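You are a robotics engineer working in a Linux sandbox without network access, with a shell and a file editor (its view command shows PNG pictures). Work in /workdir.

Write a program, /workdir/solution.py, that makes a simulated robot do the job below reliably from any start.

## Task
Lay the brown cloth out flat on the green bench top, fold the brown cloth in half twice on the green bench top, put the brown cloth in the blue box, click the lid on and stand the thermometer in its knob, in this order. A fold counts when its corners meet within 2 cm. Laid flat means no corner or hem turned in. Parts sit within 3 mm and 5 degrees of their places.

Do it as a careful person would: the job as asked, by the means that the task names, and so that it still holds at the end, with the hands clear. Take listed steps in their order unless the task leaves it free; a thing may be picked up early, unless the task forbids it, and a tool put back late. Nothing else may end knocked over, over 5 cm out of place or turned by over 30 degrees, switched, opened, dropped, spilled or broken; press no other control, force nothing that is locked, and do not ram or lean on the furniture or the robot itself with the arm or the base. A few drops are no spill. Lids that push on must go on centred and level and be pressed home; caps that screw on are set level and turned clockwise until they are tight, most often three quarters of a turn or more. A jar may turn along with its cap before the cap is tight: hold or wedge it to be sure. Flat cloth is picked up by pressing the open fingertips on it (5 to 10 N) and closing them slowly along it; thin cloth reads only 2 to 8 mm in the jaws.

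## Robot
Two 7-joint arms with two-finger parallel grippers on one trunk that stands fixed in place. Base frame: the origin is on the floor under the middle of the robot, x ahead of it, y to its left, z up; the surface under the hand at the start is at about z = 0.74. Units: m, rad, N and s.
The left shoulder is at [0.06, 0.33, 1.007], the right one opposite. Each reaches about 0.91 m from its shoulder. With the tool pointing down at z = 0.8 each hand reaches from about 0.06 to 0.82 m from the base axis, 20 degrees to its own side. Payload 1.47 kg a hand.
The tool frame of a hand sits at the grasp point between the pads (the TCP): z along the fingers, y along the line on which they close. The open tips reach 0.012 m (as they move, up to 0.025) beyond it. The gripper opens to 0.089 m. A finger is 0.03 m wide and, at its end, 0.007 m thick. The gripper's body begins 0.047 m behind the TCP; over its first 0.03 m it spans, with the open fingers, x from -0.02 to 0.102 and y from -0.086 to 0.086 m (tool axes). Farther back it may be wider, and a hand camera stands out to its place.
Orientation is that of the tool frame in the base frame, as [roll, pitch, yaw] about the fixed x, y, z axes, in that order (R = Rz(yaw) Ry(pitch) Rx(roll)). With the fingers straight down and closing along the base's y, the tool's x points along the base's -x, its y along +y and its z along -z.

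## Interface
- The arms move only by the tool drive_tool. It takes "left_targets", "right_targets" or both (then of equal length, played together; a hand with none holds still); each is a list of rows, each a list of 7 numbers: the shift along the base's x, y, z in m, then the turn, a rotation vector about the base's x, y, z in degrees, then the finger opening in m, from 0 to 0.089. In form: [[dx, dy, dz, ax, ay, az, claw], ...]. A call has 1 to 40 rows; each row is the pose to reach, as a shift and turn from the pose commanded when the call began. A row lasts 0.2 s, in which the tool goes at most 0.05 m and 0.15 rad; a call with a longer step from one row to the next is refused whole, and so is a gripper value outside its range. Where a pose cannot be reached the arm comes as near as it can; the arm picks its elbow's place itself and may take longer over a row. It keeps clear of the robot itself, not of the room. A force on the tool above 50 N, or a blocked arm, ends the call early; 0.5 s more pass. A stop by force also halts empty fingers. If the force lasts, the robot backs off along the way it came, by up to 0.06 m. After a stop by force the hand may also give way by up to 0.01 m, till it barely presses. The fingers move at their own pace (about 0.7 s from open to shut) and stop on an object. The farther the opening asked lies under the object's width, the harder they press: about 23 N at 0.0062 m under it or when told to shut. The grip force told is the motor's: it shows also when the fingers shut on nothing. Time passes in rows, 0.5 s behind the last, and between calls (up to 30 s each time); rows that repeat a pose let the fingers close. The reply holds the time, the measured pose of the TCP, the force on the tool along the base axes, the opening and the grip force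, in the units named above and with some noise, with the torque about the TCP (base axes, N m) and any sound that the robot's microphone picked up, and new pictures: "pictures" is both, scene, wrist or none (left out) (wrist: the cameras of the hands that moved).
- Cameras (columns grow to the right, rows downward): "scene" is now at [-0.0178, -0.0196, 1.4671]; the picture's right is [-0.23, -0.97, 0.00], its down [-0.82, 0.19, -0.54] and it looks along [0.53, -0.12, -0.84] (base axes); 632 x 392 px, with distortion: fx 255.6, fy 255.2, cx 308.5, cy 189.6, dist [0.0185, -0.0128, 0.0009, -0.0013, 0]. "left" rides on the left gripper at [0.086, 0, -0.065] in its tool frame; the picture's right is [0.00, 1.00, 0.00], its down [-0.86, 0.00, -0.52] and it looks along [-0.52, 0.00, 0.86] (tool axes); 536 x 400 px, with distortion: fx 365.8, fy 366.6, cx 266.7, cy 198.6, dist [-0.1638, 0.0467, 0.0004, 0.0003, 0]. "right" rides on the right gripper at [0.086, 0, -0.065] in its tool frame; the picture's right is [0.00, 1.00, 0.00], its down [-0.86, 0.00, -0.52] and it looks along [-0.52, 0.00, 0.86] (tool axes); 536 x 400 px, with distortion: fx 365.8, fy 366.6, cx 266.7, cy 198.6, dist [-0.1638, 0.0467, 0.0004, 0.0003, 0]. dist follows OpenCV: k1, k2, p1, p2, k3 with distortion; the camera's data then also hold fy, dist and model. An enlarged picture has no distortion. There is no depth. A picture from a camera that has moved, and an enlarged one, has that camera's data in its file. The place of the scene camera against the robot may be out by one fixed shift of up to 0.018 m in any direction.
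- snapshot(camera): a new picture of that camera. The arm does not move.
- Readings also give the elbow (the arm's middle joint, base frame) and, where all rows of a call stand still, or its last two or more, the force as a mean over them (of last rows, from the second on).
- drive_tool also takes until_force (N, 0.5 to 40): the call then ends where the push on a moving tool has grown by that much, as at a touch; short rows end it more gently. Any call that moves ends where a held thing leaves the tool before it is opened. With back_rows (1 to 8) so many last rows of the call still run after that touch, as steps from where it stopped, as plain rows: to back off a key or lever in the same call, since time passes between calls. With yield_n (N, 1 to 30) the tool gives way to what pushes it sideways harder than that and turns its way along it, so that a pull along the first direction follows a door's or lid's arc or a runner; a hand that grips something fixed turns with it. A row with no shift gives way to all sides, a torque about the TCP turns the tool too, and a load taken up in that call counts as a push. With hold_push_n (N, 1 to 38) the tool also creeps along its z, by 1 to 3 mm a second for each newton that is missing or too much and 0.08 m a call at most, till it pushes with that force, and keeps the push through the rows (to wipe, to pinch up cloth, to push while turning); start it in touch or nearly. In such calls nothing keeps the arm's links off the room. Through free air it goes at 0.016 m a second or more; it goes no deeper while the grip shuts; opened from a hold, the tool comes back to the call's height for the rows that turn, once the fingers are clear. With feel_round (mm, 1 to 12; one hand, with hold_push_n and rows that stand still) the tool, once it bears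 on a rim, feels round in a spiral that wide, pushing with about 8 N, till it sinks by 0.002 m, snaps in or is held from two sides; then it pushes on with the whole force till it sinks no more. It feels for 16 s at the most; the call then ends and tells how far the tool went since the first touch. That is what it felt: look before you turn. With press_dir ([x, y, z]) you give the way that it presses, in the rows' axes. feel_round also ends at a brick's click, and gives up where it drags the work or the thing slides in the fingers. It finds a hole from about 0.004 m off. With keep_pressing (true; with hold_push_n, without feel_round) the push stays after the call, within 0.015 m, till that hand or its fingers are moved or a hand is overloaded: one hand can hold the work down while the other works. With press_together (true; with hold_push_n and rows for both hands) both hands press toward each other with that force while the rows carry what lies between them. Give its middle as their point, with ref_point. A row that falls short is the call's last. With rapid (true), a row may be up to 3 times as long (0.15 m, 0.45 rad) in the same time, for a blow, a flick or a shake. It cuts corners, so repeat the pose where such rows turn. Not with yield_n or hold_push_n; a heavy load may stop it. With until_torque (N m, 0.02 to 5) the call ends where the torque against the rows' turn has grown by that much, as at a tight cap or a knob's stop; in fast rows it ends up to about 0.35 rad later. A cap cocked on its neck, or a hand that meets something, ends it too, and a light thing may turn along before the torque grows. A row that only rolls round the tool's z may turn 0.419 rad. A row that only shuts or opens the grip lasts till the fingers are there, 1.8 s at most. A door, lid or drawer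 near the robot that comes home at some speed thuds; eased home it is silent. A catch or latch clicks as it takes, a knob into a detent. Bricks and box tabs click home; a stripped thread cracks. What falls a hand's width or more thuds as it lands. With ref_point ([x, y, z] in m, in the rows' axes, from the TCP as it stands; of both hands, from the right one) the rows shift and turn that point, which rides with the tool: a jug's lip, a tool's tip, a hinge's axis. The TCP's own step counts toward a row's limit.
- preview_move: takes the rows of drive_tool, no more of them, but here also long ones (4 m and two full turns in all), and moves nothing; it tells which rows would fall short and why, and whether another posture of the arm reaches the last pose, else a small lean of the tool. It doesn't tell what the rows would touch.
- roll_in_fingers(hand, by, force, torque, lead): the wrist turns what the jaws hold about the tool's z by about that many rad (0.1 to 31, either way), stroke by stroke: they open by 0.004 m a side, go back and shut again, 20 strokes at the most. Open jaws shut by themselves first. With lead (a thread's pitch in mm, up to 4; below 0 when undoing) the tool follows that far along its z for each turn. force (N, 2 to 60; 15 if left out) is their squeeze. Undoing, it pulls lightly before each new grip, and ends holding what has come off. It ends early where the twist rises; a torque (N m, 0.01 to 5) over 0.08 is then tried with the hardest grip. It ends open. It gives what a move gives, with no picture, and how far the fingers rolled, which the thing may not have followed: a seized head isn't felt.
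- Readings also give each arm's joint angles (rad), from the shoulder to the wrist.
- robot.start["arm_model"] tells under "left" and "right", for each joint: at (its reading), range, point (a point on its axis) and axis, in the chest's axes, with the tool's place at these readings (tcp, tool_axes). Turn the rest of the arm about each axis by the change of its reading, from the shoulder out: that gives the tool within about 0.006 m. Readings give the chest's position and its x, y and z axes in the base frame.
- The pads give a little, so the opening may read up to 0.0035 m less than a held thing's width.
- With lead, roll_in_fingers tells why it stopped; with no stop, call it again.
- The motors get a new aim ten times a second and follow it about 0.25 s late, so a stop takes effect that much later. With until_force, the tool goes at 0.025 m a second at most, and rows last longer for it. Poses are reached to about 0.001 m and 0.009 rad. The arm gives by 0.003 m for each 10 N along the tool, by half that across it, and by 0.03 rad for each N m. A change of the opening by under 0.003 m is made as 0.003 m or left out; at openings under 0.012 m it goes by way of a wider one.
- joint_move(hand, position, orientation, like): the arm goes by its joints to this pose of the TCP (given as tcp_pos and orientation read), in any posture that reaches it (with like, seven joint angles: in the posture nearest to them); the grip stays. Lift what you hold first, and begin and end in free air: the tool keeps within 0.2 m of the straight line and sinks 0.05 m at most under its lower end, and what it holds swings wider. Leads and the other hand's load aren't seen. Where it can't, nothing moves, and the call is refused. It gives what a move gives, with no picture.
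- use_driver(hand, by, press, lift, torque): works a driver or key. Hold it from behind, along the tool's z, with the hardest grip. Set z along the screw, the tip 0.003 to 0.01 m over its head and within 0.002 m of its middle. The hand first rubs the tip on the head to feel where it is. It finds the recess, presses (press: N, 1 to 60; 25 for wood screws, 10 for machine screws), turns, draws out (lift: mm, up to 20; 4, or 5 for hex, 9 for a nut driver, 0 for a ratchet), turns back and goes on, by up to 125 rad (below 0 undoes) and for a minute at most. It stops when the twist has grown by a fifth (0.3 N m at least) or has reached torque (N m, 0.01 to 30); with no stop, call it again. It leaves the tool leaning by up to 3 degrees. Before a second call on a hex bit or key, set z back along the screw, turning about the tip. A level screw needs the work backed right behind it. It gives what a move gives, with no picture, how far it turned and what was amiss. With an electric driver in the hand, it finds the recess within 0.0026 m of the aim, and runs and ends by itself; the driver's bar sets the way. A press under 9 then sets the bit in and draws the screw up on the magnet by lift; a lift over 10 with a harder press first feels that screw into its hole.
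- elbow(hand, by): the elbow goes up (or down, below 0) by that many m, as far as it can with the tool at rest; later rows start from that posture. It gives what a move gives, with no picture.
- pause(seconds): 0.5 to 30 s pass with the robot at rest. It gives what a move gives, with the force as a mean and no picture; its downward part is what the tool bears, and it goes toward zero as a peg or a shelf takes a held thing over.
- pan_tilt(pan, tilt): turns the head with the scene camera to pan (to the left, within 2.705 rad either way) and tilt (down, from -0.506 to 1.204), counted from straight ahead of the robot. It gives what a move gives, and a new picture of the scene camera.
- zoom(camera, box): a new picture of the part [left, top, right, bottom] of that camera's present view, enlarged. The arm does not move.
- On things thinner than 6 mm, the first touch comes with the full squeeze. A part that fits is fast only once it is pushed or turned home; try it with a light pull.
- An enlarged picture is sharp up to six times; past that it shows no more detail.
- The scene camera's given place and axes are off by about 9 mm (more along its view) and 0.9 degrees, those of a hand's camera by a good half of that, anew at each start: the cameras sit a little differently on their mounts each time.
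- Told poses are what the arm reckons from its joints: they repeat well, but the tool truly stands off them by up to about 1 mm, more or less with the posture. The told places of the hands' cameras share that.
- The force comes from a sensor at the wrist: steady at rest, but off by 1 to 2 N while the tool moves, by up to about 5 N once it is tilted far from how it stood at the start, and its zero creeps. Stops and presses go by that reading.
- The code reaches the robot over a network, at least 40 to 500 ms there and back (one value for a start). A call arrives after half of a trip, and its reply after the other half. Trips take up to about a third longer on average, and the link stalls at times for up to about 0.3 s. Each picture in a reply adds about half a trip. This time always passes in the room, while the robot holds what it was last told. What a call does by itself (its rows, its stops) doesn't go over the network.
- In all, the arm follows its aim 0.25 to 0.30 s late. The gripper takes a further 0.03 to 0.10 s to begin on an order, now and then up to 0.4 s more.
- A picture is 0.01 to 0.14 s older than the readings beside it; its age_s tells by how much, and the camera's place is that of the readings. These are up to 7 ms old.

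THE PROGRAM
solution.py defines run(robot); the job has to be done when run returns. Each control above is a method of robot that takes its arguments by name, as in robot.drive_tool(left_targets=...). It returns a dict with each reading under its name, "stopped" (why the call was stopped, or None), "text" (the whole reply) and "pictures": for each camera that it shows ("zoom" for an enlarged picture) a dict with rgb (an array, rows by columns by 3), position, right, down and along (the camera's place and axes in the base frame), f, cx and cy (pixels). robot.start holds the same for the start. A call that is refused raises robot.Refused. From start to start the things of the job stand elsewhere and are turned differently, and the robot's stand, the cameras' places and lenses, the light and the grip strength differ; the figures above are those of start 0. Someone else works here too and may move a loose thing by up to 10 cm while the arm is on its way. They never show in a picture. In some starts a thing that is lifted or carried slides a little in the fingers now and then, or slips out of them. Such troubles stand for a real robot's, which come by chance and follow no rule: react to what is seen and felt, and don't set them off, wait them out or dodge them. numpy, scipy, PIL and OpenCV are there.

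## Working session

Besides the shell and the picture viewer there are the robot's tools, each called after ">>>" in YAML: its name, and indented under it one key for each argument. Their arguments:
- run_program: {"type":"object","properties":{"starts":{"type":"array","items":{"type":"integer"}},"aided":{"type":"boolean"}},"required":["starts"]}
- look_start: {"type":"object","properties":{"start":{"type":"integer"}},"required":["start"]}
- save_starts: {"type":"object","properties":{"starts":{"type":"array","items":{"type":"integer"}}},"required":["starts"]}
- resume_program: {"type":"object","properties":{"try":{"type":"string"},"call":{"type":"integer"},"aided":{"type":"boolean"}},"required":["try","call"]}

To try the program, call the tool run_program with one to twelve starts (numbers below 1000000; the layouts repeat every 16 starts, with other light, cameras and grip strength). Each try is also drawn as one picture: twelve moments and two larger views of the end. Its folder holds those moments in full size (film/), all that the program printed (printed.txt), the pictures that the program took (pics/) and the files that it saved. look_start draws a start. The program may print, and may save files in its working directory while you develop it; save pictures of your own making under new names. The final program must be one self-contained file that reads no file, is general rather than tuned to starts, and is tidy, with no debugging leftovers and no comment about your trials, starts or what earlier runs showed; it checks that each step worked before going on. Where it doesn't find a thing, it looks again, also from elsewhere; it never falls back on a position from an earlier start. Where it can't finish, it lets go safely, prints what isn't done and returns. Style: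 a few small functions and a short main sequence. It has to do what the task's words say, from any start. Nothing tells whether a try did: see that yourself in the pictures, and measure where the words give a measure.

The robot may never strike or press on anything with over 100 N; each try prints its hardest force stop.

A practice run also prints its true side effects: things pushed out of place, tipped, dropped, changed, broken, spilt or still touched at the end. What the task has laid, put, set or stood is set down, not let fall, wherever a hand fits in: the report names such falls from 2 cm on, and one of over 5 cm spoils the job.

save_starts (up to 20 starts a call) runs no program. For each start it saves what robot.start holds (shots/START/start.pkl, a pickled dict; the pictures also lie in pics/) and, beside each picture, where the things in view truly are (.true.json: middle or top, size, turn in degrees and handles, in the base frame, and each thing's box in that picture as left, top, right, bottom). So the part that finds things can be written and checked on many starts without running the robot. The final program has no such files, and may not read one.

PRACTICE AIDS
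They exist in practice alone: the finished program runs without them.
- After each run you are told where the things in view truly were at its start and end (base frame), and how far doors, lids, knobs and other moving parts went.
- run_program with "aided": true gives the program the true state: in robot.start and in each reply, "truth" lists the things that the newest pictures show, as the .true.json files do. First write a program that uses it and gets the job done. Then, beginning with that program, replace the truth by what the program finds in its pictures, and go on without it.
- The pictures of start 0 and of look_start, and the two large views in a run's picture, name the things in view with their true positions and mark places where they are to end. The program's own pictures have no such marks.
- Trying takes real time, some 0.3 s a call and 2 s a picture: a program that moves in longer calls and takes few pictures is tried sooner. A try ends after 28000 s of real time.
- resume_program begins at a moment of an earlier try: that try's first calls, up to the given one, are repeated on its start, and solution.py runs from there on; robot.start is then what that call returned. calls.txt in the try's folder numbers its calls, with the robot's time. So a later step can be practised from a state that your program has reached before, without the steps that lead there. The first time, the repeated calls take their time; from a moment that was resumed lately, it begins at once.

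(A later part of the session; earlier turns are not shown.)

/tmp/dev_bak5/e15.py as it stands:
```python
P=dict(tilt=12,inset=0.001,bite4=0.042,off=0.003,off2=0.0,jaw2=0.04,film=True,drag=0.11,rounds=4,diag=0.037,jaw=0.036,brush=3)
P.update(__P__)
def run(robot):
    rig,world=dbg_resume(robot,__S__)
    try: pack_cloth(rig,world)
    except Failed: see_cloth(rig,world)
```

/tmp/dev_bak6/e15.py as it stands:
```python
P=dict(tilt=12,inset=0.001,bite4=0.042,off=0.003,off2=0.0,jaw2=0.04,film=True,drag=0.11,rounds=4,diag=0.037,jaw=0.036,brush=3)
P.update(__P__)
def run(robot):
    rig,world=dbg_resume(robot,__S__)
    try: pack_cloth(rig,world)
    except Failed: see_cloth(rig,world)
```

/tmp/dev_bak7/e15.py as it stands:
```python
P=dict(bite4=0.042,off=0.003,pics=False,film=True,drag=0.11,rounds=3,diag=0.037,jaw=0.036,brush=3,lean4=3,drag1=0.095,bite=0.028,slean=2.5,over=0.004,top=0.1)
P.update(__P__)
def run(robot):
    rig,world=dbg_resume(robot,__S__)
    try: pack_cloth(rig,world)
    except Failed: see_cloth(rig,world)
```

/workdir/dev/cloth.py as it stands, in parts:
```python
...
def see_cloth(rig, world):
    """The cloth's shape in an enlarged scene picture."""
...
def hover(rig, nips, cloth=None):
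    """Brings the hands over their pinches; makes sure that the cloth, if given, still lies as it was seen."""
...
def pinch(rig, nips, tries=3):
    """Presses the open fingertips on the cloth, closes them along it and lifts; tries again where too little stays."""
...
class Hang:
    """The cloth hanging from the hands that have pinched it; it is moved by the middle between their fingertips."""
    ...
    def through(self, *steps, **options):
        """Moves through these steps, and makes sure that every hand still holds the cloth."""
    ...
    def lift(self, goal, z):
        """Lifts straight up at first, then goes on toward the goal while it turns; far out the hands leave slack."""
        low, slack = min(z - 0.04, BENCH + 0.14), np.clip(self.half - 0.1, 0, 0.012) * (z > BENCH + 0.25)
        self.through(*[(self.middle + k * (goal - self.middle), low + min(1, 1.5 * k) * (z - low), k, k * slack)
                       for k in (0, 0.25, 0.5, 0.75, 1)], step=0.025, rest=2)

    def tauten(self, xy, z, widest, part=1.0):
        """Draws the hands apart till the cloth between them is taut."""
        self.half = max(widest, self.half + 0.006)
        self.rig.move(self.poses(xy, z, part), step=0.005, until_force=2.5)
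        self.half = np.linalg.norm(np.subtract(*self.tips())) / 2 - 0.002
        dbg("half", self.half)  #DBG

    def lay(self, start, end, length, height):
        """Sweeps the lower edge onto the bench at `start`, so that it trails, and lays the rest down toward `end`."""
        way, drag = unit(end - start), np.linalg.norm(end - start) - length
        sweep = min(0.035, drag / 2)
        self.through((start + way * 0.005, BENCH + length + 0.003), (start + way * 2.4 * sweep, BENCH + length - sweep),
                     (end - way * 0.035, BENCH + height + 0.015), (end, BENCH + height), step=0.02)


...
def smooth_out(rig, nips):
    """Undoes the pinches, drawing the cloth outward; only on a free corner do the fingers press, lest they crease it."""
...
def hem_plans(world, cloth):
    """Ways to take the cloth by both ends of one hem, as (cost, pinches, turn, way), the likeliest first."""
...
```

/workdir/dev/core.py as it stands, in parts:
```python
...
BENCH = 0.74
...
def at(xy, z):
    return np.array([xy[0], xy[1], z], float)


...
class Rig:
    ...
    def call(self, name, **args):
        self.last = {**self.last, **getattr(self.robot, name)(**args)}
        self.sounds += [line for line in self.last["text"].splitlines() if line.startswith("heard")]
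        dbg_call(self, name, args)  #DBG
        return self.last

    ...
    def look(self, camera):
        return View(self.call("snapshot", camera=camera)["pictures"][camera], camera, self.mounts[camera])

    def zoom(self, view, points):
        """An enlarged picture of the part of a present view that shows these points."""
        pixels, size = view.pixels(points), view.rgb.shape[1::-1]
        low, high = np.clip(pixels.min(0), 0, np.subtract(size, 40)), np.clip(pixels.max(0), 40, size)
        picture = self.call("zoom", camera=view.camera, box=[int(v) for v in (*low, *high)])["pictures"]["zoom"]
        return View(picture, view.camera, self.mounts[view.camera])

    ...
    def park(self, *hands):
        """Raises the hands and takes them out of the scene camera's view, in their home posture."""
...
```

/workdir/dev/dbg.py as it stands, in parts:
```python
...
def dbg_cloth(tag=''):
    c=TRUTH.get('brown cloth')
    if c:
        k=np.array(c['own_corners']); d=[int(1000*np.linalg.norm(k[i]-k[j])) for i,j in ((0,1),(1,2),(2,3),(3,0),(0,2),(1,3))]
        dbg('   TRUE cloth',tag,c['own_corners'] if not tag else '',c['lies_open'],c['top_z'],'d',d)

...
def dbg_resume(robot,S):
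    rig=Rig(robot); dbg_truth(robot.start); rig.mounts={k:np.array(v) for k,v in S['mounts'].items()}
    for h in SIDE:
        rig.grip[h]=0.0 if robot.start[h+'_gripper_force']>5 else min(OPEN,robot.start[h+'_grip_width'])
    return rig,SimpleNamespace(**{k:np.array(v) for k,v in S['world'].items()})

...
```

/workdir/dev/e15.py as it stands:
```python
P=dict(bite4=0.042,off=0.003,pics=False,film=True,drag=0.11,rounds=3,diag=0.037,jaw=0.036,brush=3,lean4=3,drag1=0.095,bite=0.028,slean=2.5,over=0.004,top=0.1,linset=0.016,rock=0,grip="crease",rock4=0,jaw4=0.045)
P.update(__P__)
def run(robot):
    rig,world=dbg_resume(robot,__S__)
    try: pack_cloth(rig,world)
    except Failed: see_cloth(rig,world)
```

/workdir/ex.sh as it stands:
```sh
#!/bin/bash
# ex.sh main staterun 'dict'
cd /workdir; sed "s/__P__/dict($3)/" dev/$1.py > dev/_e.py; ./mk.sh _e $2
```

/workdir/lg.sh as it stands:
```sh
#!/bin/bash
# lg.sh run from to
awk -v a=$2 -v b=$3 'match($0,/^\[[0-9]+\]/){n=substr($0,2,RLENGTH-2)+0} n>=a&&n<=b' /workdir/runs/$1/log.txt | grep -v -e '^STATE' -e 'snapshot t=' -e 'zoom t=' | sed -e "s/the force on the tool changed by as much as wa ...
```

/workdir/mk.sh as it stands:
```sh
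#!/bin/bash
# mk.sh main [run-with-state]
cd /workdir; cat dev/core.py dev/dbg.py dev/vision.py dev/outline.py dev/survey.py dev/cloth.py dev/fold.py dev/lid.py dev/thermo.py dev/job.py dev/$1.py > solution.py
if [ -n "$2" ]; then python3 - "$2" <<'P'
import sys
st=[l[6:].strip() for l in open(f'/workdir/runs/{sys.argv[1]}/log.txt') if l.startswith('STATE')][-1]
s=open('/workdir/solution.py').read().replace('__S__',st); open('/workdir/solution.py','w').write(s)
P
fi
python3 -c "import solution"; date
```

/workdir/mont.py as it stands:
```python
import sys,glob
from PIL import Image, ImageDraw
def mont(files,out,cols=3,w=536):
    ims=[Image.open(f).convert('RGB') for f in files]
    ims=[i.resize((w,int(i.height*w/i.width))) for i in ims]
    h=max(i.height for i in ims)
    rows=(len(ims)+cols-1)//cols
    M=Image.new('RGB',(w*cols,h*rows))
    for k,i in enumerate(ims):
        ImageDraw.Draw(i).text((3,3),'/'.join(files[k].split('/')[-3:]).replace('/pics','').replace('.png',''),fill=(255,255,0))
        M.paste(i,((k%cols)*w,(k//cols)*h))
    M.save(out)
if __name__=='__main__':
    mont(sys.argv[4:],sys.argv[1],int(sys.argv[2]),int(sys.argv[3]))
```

View /workdir/pics/a.png

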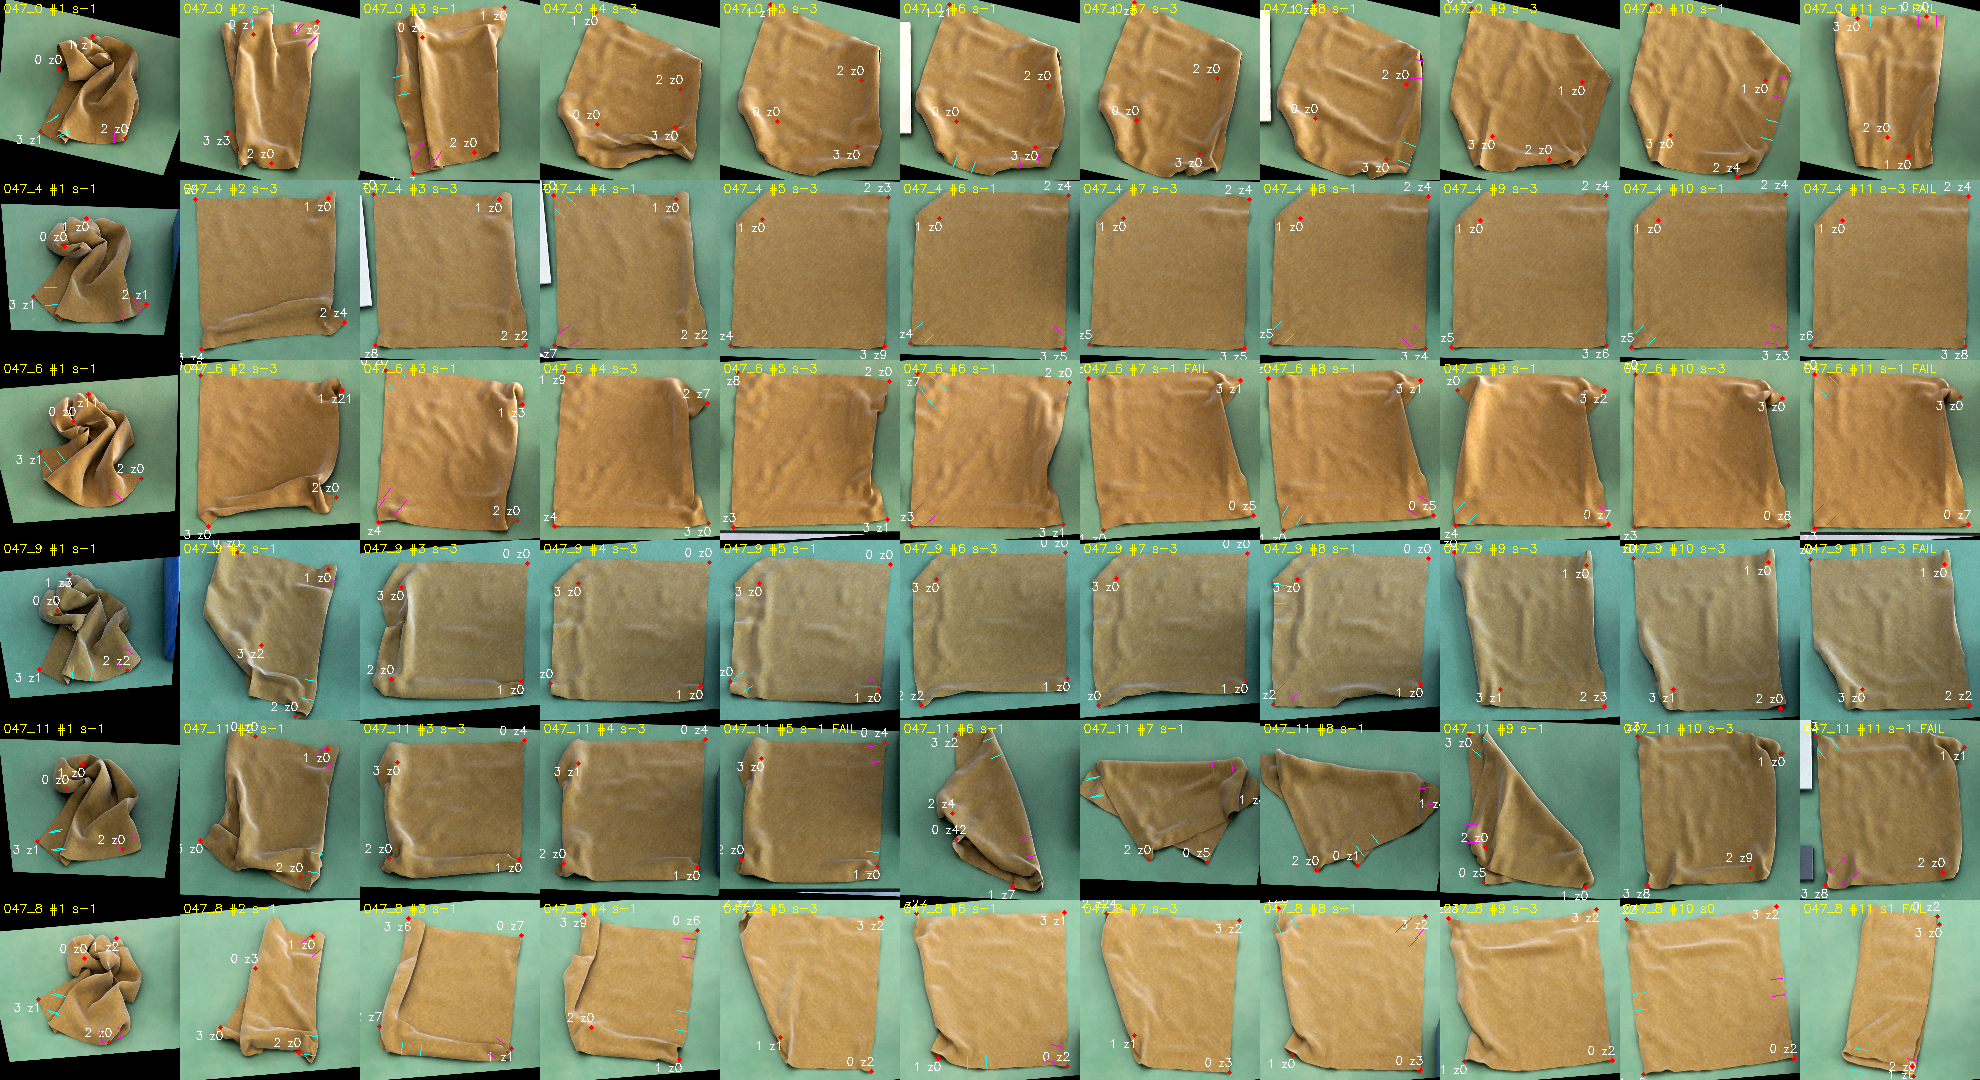

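```bash
cd /workdir && grep -n -e STAGE -e 'drag gain' -e TAKE -e 'half' runs/047_start4/log.txt | cut -c1-200; ./lg.sh 047_start4 78 112 230
```

```text
58:STAGE -1 real 71
62:   TAKE {'left': (array([0.4247, 0.0424]), 0.036, 46), 'right': (array([ 0.3926, -0.1225]), 0.04, -25)} [-1.  0.]
79:half 0.09293545967046685
82:half 0.11340448423372652
92:   drag gain 0.03543 [0.075  0.0804] [0.0042 0.0427 0.0427 0.0262]
93:STAGE -3 real 235
95:   drag gain 0.03543 [0.075  0.0804] [0.0042 0.0427 0.0427 0.0262]
107:   drag gain 0.00123 [-0.055 -0.001] [0.0045 0.0059 0.0301 0.0301]
108:STAGE -3 real 265
110:   drag gain 0.00123 [-0.055 -0.001] [0.0045 0.0059 0.0301 0.0301]
122:STAGE -1 real 297
126:   TAKE {'left': (array([0.6473, 0.2375]), 0.036, 90), 'right': (array([0.3764, 0.2302]), 0.036, 90)} [-1.  0.]
137:half 0.1260643324456599
148:   drag gain 0.00605 [-0.0575 -0.0556] [0.002  0.002  0.0402 0.0402]
149:STAGE -3 real 411
151:   drag gain 0.00605 [-0.0575 -0.0556] [0.002  0.002  0.0402 0.0402]
163:STAGE -1 real 441
167:   TAKE {'left': (array([0.3202, 0.1169]), 0.036, 1), 'right': (array([ 0.3125, -0.1532]), 0.036, 1)} [-1.  0.]
178:half 0.12322232748000858
188:   drag gain 0.00573 [-0.0549 -0.0511] [0.0007 0.0015 0.0403 0.0403]
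189:STAGE -3 real 550
191:   drag gain 0.00573 [-0.0549 -0.0511] [0.0007 0.0015 0.0403 0.0403]
203:STAGE -1 real 581
207:   TAKE {'left': (array([0.321 , 0.1223]), 0.036, 1), 'right': (array([ 0.3118, -0.1487]), 0.036, 1)} [-1.  0.]
218:half 0.1236703828119676
228:   drag gain 0.00570 [-0.0566 -0.0566] [0.0393 0.0009 0.0009 0.0393]
229:STAGE -3 real 679
231:   drag gain 0.00570 [-0.0566 -0.0566] [0.0393 0.0009 0.0009 0.0393]
243:STAGE -1 real 702
247:   TAKE {'left': (array([0.3145, 0.1141]), 0.036, 0), 'right': (array([ 0.315 , -0.1567]), 0.036, 0)} [-1.  0.]
258:half 0.12470145309785771
268:   drag gain 0.00575 [-0.0575 -0.0556] [0.0015 0.0015 0.0394 0.0394]
269:STAGE -3 real 799
271:   drag gain 0.00575 [-0.0575 -0.0556] [0.0015 0.0015 0.0394 0.0394]
[79] go<hover<spread_once  t=136.7 | l [0.6471,0.2362,0.8048] y47 l[0,0] F[-0.4,-0.4,-0.1] w0.036 | r [0.3765,0.2299,0.805] y-236 l[0,0] F[-0.2,-0.3,0.1] w0.0356
   stray 0
   TRUE cloth hover  0.91 0.76 d [260,313,316,321,450,403]
[81] go<pinch<spread_once  t=138.4 | l [0.6482,0.2383,0.7707] y46 l[0,0] F[-0.5,-0.2,-0.2] w0.036 | r [0.3762,0.23,0.7697] y-236 l[0,0] F[-0.3,-0.1,0.2] w0.0356
[82] press<pinch<spread_once  t=140.5 | l [0.6495,0.2377,0.766] y46 l[0,0] F[-2.3,0.1,7.8] w0.0364 | r [0.3769,0.2316,0.7655] y-236 l[0,0] F[-0.4,-2.0,8.3] w0.036
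[83] press<pinch<spread_once  t=143.8 | l [0.639,0.2264,0.7662] y47 l[0,0] F[0.1,1.5,7.5] w0.0023 | r [0.3863,0.2181,0.7656] y-236 l[0,1] F[-1.2,1.2,7.1] w0.0023
[84] pinch<spread_once<pack_cloth  t=145.1 | l [0.6359,0.2247,0.7799] y47 l[0,0] F[-0.8,0.0,-0.4] w0.0023 | r [0.3862,0.2148,0.7789] y-236 l[0,0] F[-0.2,-0.1,-0.1] w0.0023
[85] go<through<lift  t=152.2 | l [0.7614,0.1485,1.077] y136 l[29,-7] F[-0.7,-0.6,-0.8] w0.0023 | r [0.7628,-0.0816,1.0753] y-147 l[34,11] F[-0.4,0.1,-0.3] w0.002
[86] tauten<hang_and_lay<spread_once  t=153.6 | l [0.7613,0.1655,1.0772] y137 l[28,-7] F[-0.7,-1.3,-0.8] w0.0023 | r [0.7627,-0.0981,1.0763] y-146 l[32,11] F[-0.1,0.3,0.1] w0.002
half 0.1260643324456599
[87] go<through<lay  t=159.5 | l [0.3836,0.1598,0.777] y137 l[0,1] F[-0.6,-0.8,-0.7] w0.0023 | r [0.3872,-0.0931,0.7772] y-146 l[0,0] F[-0.1,0.3,0.2] w0.002
[88] go<smooth_out<spread_once  t=162.2 | l [0.3694,0.1736,0.766] y137 l[0,0] F[0.1,-1.3,2.3] w0.0356 | r [0.3713,-0.1029,0.766] y-146 l[0,0] F[0.5,0.5,2.6] w0.0356
   smooth [(2.3),(2.6)]
[89] go<smooth_out<spread_once  t=163.7 | l [0.3691,0.1741,0.825] y137 l[0,0] F[-0.5,-0.1,-0.7] w0.0356 | r [0.37,-0.1035,0.8244] y-146 l[0,0] F[-0.3,-0.1,0.1] w0.0356
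[90] park<pack_cloth<persist  t=166.6 | l [0.3499,0.44,1.0997] y90 l[0,0] F[-0.5,0.1,-0.3] w0.0888 q[0.5,-0.7,-0.5,2.2,-0.3,1.6,-1.5] | r [0.3501,-0.4408,1.1006] y-90 l[0,0] F[-0.6,-0.2,0.2] w0.0888 q[-0.1,-0.6,-0.2,2.2,-0.1,1.5,-
[91] reset_posture<park<pack_cloth joint_move t=168.2 | r [0.3502,-0.44,1.1005] y-90 l[0,0] F[-0.5,-0.2,-0.1] w0.0884 q[0.6,-0.7,-0.6,2.2,-0.4,1.6,-1.5]
   TRUE cloth  [[0.346,0.199,0.745],[0.615,0.131,0.741],[0.658,-0.134,0.744],[0.341,-0.124,0.75]] 0.97 0.75 d [277,268,317,323,456,374]
   SEEN sides [0.3281 0.3171 0.3282 0.3274] blunt 0.0403 dent 0.0286 bulge 0.0038 area 1.017
   drag gain 0.00605 [-0.0575 -0.0556] [0.002  0.002  0.0402 0.0402]
STAGE -3 real 411
   drag gain 0.00605 [-0.0575 -0.0556] [0.002  0.002  0.0402 0.0402]
[94] go<hover<drag_out  t=172.1 | r [0.363,-0.1072,0.8046] y-136 l[0,0] F[-0.4,-0.3,-0.4] w0.0123
   stray 0
   TRUE cloth hover  0.97 0.75 d [277,268,317,323,456,374]
[96] go<drag_out<pack_cloth  t=173.6 | r [0.3641,-0.1072,0.7697] y-136 l[0,0] F[-0.4,-0.2,-0.2] w0.0123
[97] press<drag_out<pack_cloth  t=178.7 | r [0.3089,-0.1616,0.7666] y-136 l[0,0] F[0.7,0.9,5.9] w0.0123
[98] park<pack_cloth<persist  t=181.6 | l [0.3501,0.4398,1.0998] y90 l[0,0] F[-0.7,-0.4,-0.6] w0.0888 q[0.5,-0.7,-0.5,2.2,-0.3,1.6,-1.5] | r [0.3481,-0.4414,1.0966] y-90 l[0,0] F[-0.5,0.0,0.2] w0.0888 q[0.6,-0.8,-0.6,2.2,-0.4,1.6,
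   TRUE cloth  [[0.295,0.145,0.745],[0.562,0.085,0.741],[0.606,-0.188,0.745],[0.285,-0.179,0.746]] 0.97 0.752 d [273,276,321,324,455,382]
   SEEN sides [0.3298 0.3182 0.3233 0.3277] blunt 0.0352 dent 0.0253 bulge 0.0034 area 1.018
STAGE -1 real 441
plans [((1.06),([0.3202,0.1169]),([ 0.3125,-0.1532]),1,(-1.0)),((2.75),([ 0.3125,-0.1532]),([ 0.5842,-0.1604]),-88,(-1.0)),((3.55),([0.5339,0.1205]),([0.3202,0.1169]),89,(-1.0))]
   PREVIEW every row is in reach
   TAKE {'left': (([0.3202,0.1169]),0.036,1),'right': (([ 0.3125,-0.1532]),0.036,1)} [-1.  0.]
[102] go<hover<spread_once  t=185.6 | l [0.32,0.1165,0.8053] y133 l[0,0] F[-0.5,-0.4,-0.3] w0.036 | r [0.3121,-0.1535,0.8058] y-135 l[0,0] F[-0.6,-0.4,0.0] w0.0364
   stray 0
   TRUE cloth hover  0.97 0.752 d [273,276,321,324,455,382]
[104] go<pinch<spread_once  t=187.3 | l [0.3203,0.117,0.7705] y133 l[0,0] F[-0.5,-0.4,-0.4] w0.036 | r [0.313,-0.1527,0.7698] y-134 l[0,0] F[-0.3,-0.4,-0.1] w0.0364
[105] press<pinch<spread_once  t=189.3 | l [0.3214,0.116,0.766] y133 l[0,0] F[-2.1,0.2,8.6] w0.0364 | r [0.3137,-0.1521,0.7657] y-134 l[0,0] F[-1.4,-1.0,9.9] w0.0368
[106] press<pinch<spread_once  t=192.6 | l [0.3336,0.1033,0.7664] y133 l[0,0] F[-2.7,1.2,10.9] w0.0023 | r [0.3258,-0.14,0.766] y-135 l[0,0] F[-1.3,-1.1,5.4] w0.002
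[107] pinch<spread_once<pack_cloth  t=193.9 | l [0.3322,0.1043,0.7824] y133 l[0,0] F[-0.5,-0.5,-0.6] w0.0023 | r [0.3251,-0.1401,0.7826] y-135 l[0,0] F[-0.4,-0.4,-0.4] w0.002
[108] go<through<lift  t=200.4 | l [0.7633,0.1456,1.0767] y134 l[29,-8] F[-1.0,-0.5,-0.7] w0.0023 | r [0.7616,-0.0793,1.0758] y-134 l[33,12] F[-0.4,-0.6,-0.2] w0.002
[109] tauten<hang_and_lay<spread_once  t=201.9 | l [0.7637,0.1622,1.0766] y134 l[28,-7] F[-0.5,-0.9,-0.7] w0.0023 | r [0.7612,-0.0957,1.0748] y-133 l[32,11] F[-0.7,0.3,-0.1] w0.002
half 0.12322232748000858
[110] go<through<lay  t=207.7 | l [0.3847,0.1574,0.7773] y135 l[0,0] F[-0.7,-0.4,-0.3] w0.0023 | r [0.3852,-0.0899,0.7777] y-134 l[0,0] F[-0.7,-0.4,-0.1] w0.002
[111] go<smooth_out<spread_once  t=210.4 | l [0.3708,0.1718,0.7666] y135 l[0,0] F[0.0,-2.2,2.0] w0.0356 | r [0.3717,-0.1037,0.766] y-134 l[0,0] F[0.0,0.7,2.2] w0.0356
   smooth [(2.0),(2.2)]
[112] go<smooth_out<spread_once  t=211.9 | l [0.3703,0.1717,0.8248] y135 l[0,0] F[-0.3,-0.4,-0.4] w0.0356 | r [0.3713,-0.1049,0.8254] y-134 l[0,0] F[-0.7,-0.5,-0.1] w0.0356
```

```bash
cd /workdir && sed -n 96,103p runs/047_start4/calls.txt | cut -c1-150; head -1 dev/e15.py > dev/e19.py; cat >> dev/e19.py <<'E'
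P.update(__P__)
def run(robot):
    rig,world=dbg_resume(robot,__S__)
    cloth=see_cloth(rig,world)
    _,nips,turn,way=hem_plans(world,cloth)[0]
    hover(rig,nips); pinch(rig,nips)
    hang,top=Hang(rig,nips,turn),BENCH+0.36
    start=np.array([0.62,0.03])
    hang.lift(start,top); hang.tauten(start,top,0.125)
    def show():
        rig.zoom(rig.look("scene"), [at(start + [dx, dy], z) for dx in (-0.05, 0.05) for dy in (-0.2, 0.2) for z in (BENCH, top + 0.03)]); dbg_cloth()
    show()
    for amp,ax in ((0.1,(1,0,0)),(0.14,(0,0,1)),(0.14,(1,0,0))):
        rows=[[*(np.array(ax)*amp*k*(-1 if ax[0] else 1)).tolist(),0,0,0,0] for k in (1,0,1,0,1,0,1,0,0,0,0)]
        rig.call("drive_tool",left_targets=rows,right_targets=rows,rapid=True); rig.call("pause",seconds=1.5)
        show()
    end=world.middle+np.array([0.125,0]); way=np.array([1.0,0])
    hang.through((end-way*0.33,top))
    hang.lay(end-way*0.33,end,0.28,0.012)
    smooth_out(rig,nips); rig.park()
    see_cloth(rig,world)
E
./ex.sh e19 047_start4 ""
```

```text
96 178.7 s drive_tool
97 181.6 s drive_tool
98 181.7 s snapshot
99 181.9 s zoom
100 182.3 s preview_move
101 185.6 s drive_tool
102 185.7 s snapshot
103 187.3 s drive_tool
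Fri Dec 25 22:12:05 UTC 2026
```

>>> resume_program:
  try: "047_start4"
  call: 98
  aided: true

```text
start 4: the program ran to its end; ended at 258 s after 32 calls; force stops 0; side effects: none; picture: runs/048_start4/film.png
truly, at the start (base frame, m): brown cloth middle [0.487, -0.034, 0.757], its own corners [[0.529, 0.016, 0.741], [0.589, -0.031, 0.741], [0.406, -0.157, 0.742], [0.424, 0.081, 0.742]], 33% lying open; green bench top top [0.6, 0.0, 0.74], turned -90.0 degrees; blue box top [0.47, -0.325, 0.798], turned -90.0 degrees; thermometer middle [0.302, 0.284, 0.768], turned 79.0 degrees; white lid middle [0.588, 0.375, 0.76], turned 116.0 degrees; thermometer stand middle [0.324, 0.321, 0.758], turned -111.0 degrees; blue box middle [0.47, -0.325, 0.791], turned -90.0 degrees
truly, at the end (base frame, m): brown cloth middle [0.559, 0.022, 0.746], its own corners [[0.599, -0.147, 0.749], [0.568, 0.146, 0.742], [0.462, 0.202, 0.741], [0.424, -0.076, 0.741]], 62% lying open; green bench top top [0.6, 0.0, 0.74], turned -90.0 degrees; blue box top [0.47, -0.325, 0.798], turned -90.0 degrees; thermometer middle [0.302, 0.284, 0.768], turned 79.0 degrees; white lid middle [0.588, 0.392, 0.76], turned 93.0 degrees; blue box middle [0.47, -0.325, 0.791], turned -90.0 degrees; thermometer stand middle [0.324, 0.321, 0.758], turned -111.0 degrees
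```

```bash
cd /workdir; grep -e TRUE -e FAIL -e drive runs/048_start4/log.txt | cut -c1-200; python3 mont.py pics/a.png 3 600 runs/048_start4/pics/*zoom.png
```

```text
   TRUE cloth  [[0.356, 0.213, 0.741], [0.659, 0.182, 0.741], [0.505, 0.157, 0.741], [0.644, 0.181, 0.762]] 0.26 0.77 d [304, 156, 142, 290, 159, 25]
   TRUE cloth  [[0.611, -0.08, 1.016], [0.595, 0.142, 1.048], [0.646, 0.193, 0.923], [0.629, -0.071, 0.843]] 0.17 1.122 d [224, 144, 276, 174, 290, 297]
   TRUE cloth  [[0.613, -0.078, 1.017], [0.597, 0.142, 1.048], [0.648, 0.192, 0.921], [0.631, -0.075, 0.842]] 0.17 1.123 d [222, 145, 278, 175, 288, 301]
   TRUE cloth  [[0.611, -0.08, 1.067], [0.596, 0.139, 1.082], [0.647, 0.185, 0.954], [0.628, -0.082, 0.892]] 0.17 1.158 d [220, 145, 274, 175, 290, 293]
   TRUE cloth  [[0.611, -0.08, 1.068], [0.596, 0.139, 1.081], [0.648, 0.185, 0.956], [0.624, -0.08, 0.893]] 0.17 1.159 d [219, 142, 273, 175, 290, 289]
   TRUE cloth  [[0.599, -0.147, 0.749], [0.568, 0.146, 0.742], [0.462, 0.202, 0.741], [0.424, -0.076, 0.741]] 0.62 0.766 d [294, 119, 280, 189, 375, 264]
```

View /workdir/pics/a.png

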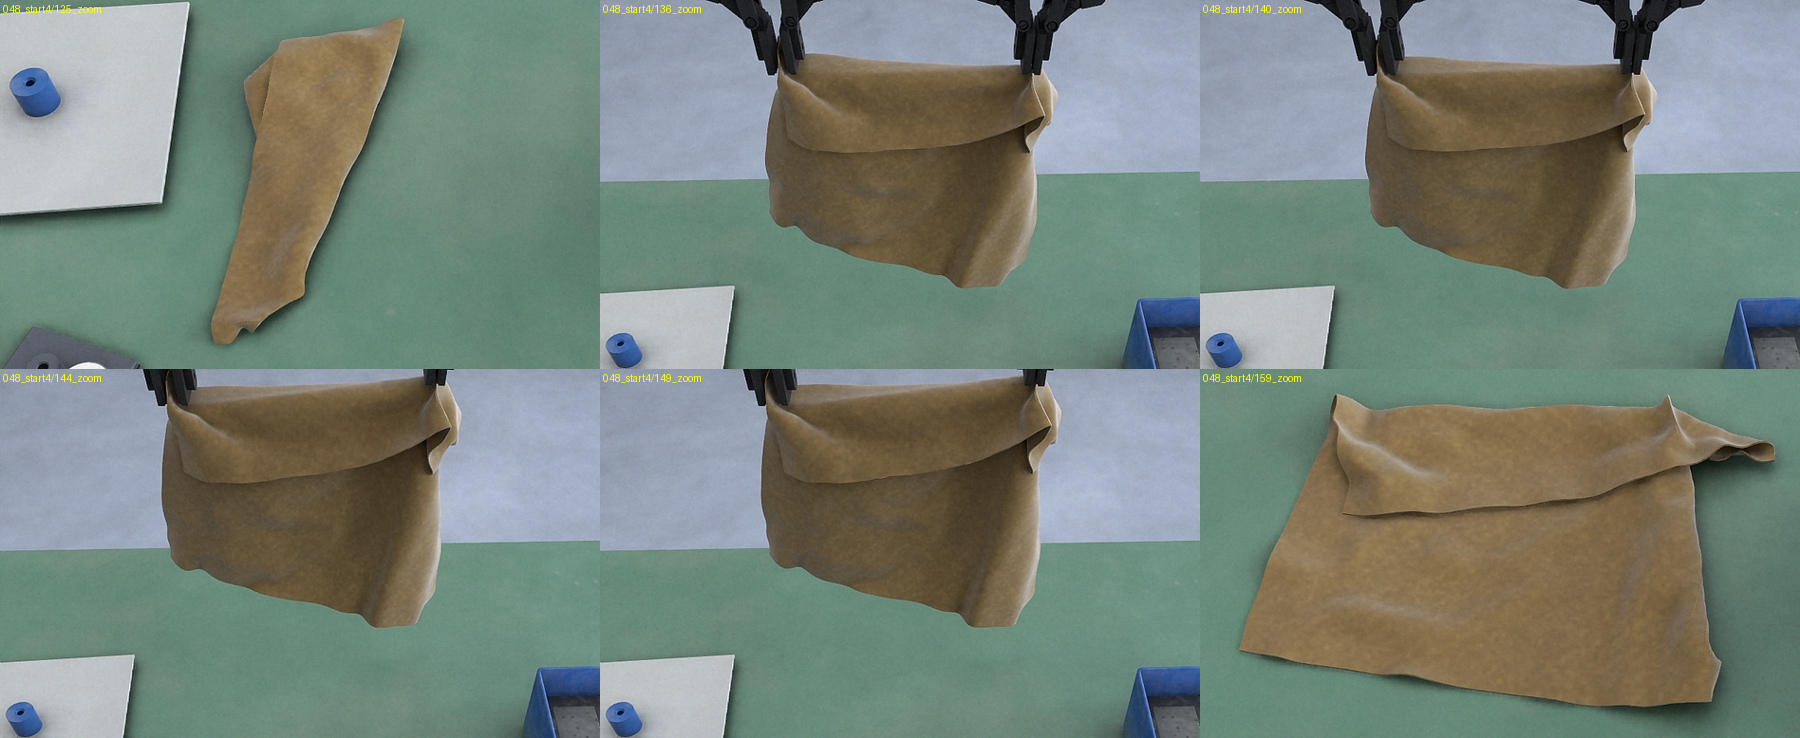

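```bash
cd /workdir && ./lg.sh 047_start5 143 160 420; grep -B6 -A3 'FAILED the left' runs/047_start6/log.txt runs/047_start11/log.txt | grep -v STATE | cut -c1-420
```

```text
   TRUE cloth  [[0.383,-0.029,0.752],[0.381,-0.025,0.741],[0.703,-0.069,0.745],[0.704,-0.076,0.746]] 0.51 0.752 d [11,325,7,324,322,327]
   SEEN sides [0.3342 0.1656 0.3306 0.1621] blunt 0.0060 dent 0.0046 bulge 0.0075 area 0.532
STAGE 1 real 692
[145] go<hover<second_fold  t=287.1 | l [0.4065,0.0931,0.8073] y261 l[3,-1] F[0.4,-0.1,0.0] w0.0476 | r [0.3891,-0.0156,0.8072] y-279 l[3,0] F[-0.4,-0.2,0.4] w0.0476
   stray 0
   TRUE cloth hover  0.51 0.752 d [11,325,7,324,322,327]
[147] go<pinch<second_fold  t=288.8 | l [0.4057,0.0932,0.7715] y261 l[3,-1] F[0.2,-0.6,-0.6] w0.0476 | r [0.3886,-0.0171,0.7717] y-279 l[3,-1] F[-0.3,-0.1,0.5] w0.0473
[148] press<pinch<second_fold  t=290.9 | l [0.4052,0.0935,0.7648] y261 l[3,-1] F[-2.1,1.8,7.8] w0.046 | r [0.3888,-0.0166,0.7649] y-278 l[3,0] F[-2.6,-0.9,6.1] w0.0455
[149] press<pinch<second_fold  t=294.3 | l [0.4289,0.0894,0.7663] y261 l[3,0] F[-1.8,1.8,8.9] w0.0065 | r [0.4124,-0.0194,0.7669] y-279 l[3,0] F[-1.6,-1.1,8.1] w0.0081
[150] pinch<second_fold<pack_cloth  t=296.2 | l [0.4277,0.0895,0.7824] y261 l[3,0] F[0.4,-0.9,-0.1] w0.0047 | r [0.4116,-0.0208,0.7821] y-279 l[3,-1] F[-0.1,0.4,0.0] w0.0083
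   TRUE cloth  [[0.407,-0.031,0.782],[0.409,-0.029,0.756],[0.698,-0.068,0.745],[0.698,-0.075,0.747]] 0.46 0.782 d [26,291,7,296,295,292]
[151] go<through<second_fold  t=302.8 | l [0.6936,0.0496,0.7743] y262 l[1,-1] F[0.0,0.1,0.1] w0.0047 | r [0.6801,-0.0582,0.7744] y-278 l[0,0] F[0.0,-0.6,-0.1] w0.0083
   TRUE cloth  [[0.676,-0.07,0.771],[0.674,-0.066,0.747],[0.706,-0.07,0.745],[0.706,-0.077,0.747]] 0.26 0.771 d [24,32,7,39,39,33]
[152] go<slip_off<second_fold  t=304.5 | l [0.6935,0.0493,0.7742] y262 l[1,-1] F[0.1,-0.2,0.0] w0.0179 | r [0.6799,-0.0586,0.774] y-278 l[0,0] F[-0.2,-0.6,-0.1] w0.0185
[153] slip_off<second_fold<pack_cloth  t=306.3 | l [0.7302,0.0454,0.7839] y262 l[1,-1] F[0.6,-0.2,-0.6] w0.0179 | r [0.7179,-0.0628,0.7896] y-277 l[0,0] F[-0.3,-0.6,0.0] w0.0185 left hand SHORT: row 5 (row 5: the arm is stretched; short by 0.006 m and 0.0 rad)
[154] park<pack_cloth<persist  t=307.4 | l [0.7297,0.0452,0.8226] y262 l[1,-1] F[0.3,-0.1,0.7] w0.0179 q[0.4,1.3,-0.1,0.3,0.1,1.4,1.8] | r [0.7175,-0.0628,0.86] y-278 l[0,0] F[0.1,0.1,0.1] w0.0185 q[0.2,1.1,0.5,0.7,-0.5,1.4,2.2] left hand SHORT: row 2 (row 2: the arm is stretched; short by 0.037 m and 0.0 rad)
FAILED it found no way there; nothing moved
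[156] park<persist  t=308.9 | l [0.7267,0.0472,0.8438] y262 l[1,-1] F[0.4,-0.5,-0.1] w0.0889 q[0.4,1.3,-0.0,0.4,0.0,1.5,1.8] | r [0.7185,-0.0633,0.8835] y-278 l[0,0] F[0.0,-0.1,0.0] w0.0889 q[0.2,1.1,0.5,0.6,-0.5,1.5,2.2] left hand SHORT: row 1 (row 1: the arm is stretched; short by 0.012 m and 0.0 rad)
runs/047_start6/log.txt-STAGE -1 real 707
runs/047_start6/log.txt-plans [(np.float64(1.51), array([0.6185, 0.2491]), array([0.354 , 0.2266]), 85, np.float64(-1.0)), (np.float64(3.13), array([0.354 , 0.2266]), array([ 0.3751, -0.0392]), -4, np.float64(-1.0)), (np.float64(3.87), array([0.6185, 0.2491]), array([0.6436, 0.0825]), -8, np.float64(1.0))]
runs/047_start6/log.txt-   PREVIEW every row is in reach
runs/047_start6/log.txt-   TAKE {'left': (array([0.6185, 0.2491]), 0.036, 85), 'right': (array([0.354 , 0.2266]), 0.036, 85)} [-1.  0.]
runs/047_start6/log.txt-[127] go<hover<spread_once  t=255.5 | l [0.6185, 0.2486, 0.9196] y49 l[0, 0] F[-0.1, 0.0, -0.2] w0.0358 | r [0.354, 0.2163, 0.9229] y-212 l[0, 0] F[0.2, -0.1, 0.4] w0.0355 right hand SHORT: row 18 (row 18: the arm would meet the other arm; short by 0.011 m and 0.035 rad)
runs/047_start6/log.txt:FAILED the left hand fell short of its aim
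runs/047_start6/log.txt-[128] park<pack_cloth<persist  t=260.2 | l [0.3498, 0.4402, 1.1005] y90 l[0, 0] F[-0.2, 0.1, 0.1] w0.089 q[0.3, -0.6, -0.4, 2.2, -0.3, 1.6, -1.7] | r [0.3504, -0.4391, 1.0997] y-90 l[0, 0] F[0.1, 0.0, 0.3] w0.089 q[0.5, -0.7, -0.6, 2.2, -0.4, 1.6, -1.5]
runs/047_start6/log.txt-[129] look<see_cloth<pack_cloth snapshot t=260.2 taken
runs/047_start6/log.txt-[130] zoom<see_cloth<pack_cloth zoom t=260.2 3.33 times
--
runs/047_start11/log.txt-[120] press<pinch<spread_once  t=228.1 | l [0.4153, -0.1589, 0.7669] y267 l[0, 0] F[-1.2, 0.7, 8.5] w0.0031 | r [0.6225, -0.1429, 0.7662] y-78 l[0, 0] F[0.6, -1.7, 7.5] w0.0028
runs/047_start11/log.txt-[121] pinch<spread_once<pack_cloth  t=229.9 | l [0.4156, -0.1561, 0.7812] y267 l[0, 0] F[0.1, -0.2, -0.1] w0.002 | r [0.6189, -0.1428, 0.7798] y-78 l[0, 0] F[0.1, 0.1, -1.0] w0.0028
runs/047_start11/log.txt-[122] go<through<lift  t=236.9 | l [0.7541, 0.137, 1.0773] y180 l[27, -8] F[0.4, -0.3, 0.0] w0.002 | r [0.7657, -0.0705, 1.0748] y-165 l[35, 13] F[-0.1, 0.2, -1.4] w0.0028
runs/047_start11/log.txt-[123] tauten<hang_and_lay<spread_once  t=238.3 | l [0.7547, 0.1426, 1.0771] y180 l[26, -7] F[0.5, -2.1, -0.1] w0.002 | r [0.7655, -0.0758, 1.0751] y-165 l[34, 12] F[0.0, 1.6, -1.2] w0.0028 stopped in row 4 (left hand): FORCE
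runs/047_start11/log.txt-half 0.10347054249666286
runs/047_start11/log.txt-[124] go<through<lay  t=240.9 | l [0.6802, 0.1374, 1.0101] y180 l[0, 0] F[0.6, -0.2, 0.1] w0.002 | r [0.6972, -0.0711, 1.0115] y-165 l[6, 2] F[-0.1, 0.0, -1.2] w0.0028 right hand SHORT: row 6 (row 6: joint 1 at its end (1 is at the shoulder); short by 0.004 m and 0.017 rad)
runs/047_start11/log.txt:FAILED the left hand fell short of its aim
runs/047_start11/log.txt-[125] trail_out<put_cloth_down<pack_cloth  t=242.4 | r [0.6971, -0.071, 1.0116] y-165 l[6, 2] F[-0.1, -0.2, -1.1] w0.0297
runs/047_start11/log.txt-[126] park<trail_out<put_cloth_down  t=245.6 | r [0.3497, -0.4403, 1.0997] y-90 l[0, 0] F[-0.4, -0.1, -1.2] w0.0888 q[1.6, -1.4, -0.6, 2.0, -0.9, 2.3, -0.8]
runs/047_start11/log.txt-[127] reset_posture<park<trail_out joint_move t=247.6 | r [0.3499, -0.4399, 1.0995] y-90 l[0, 0] F[-0.2, 0.0, -1.1] w0.0888 q[0.6, -0.7, -0.6, 2.2, -0.4, 1.6, -1.5]
```

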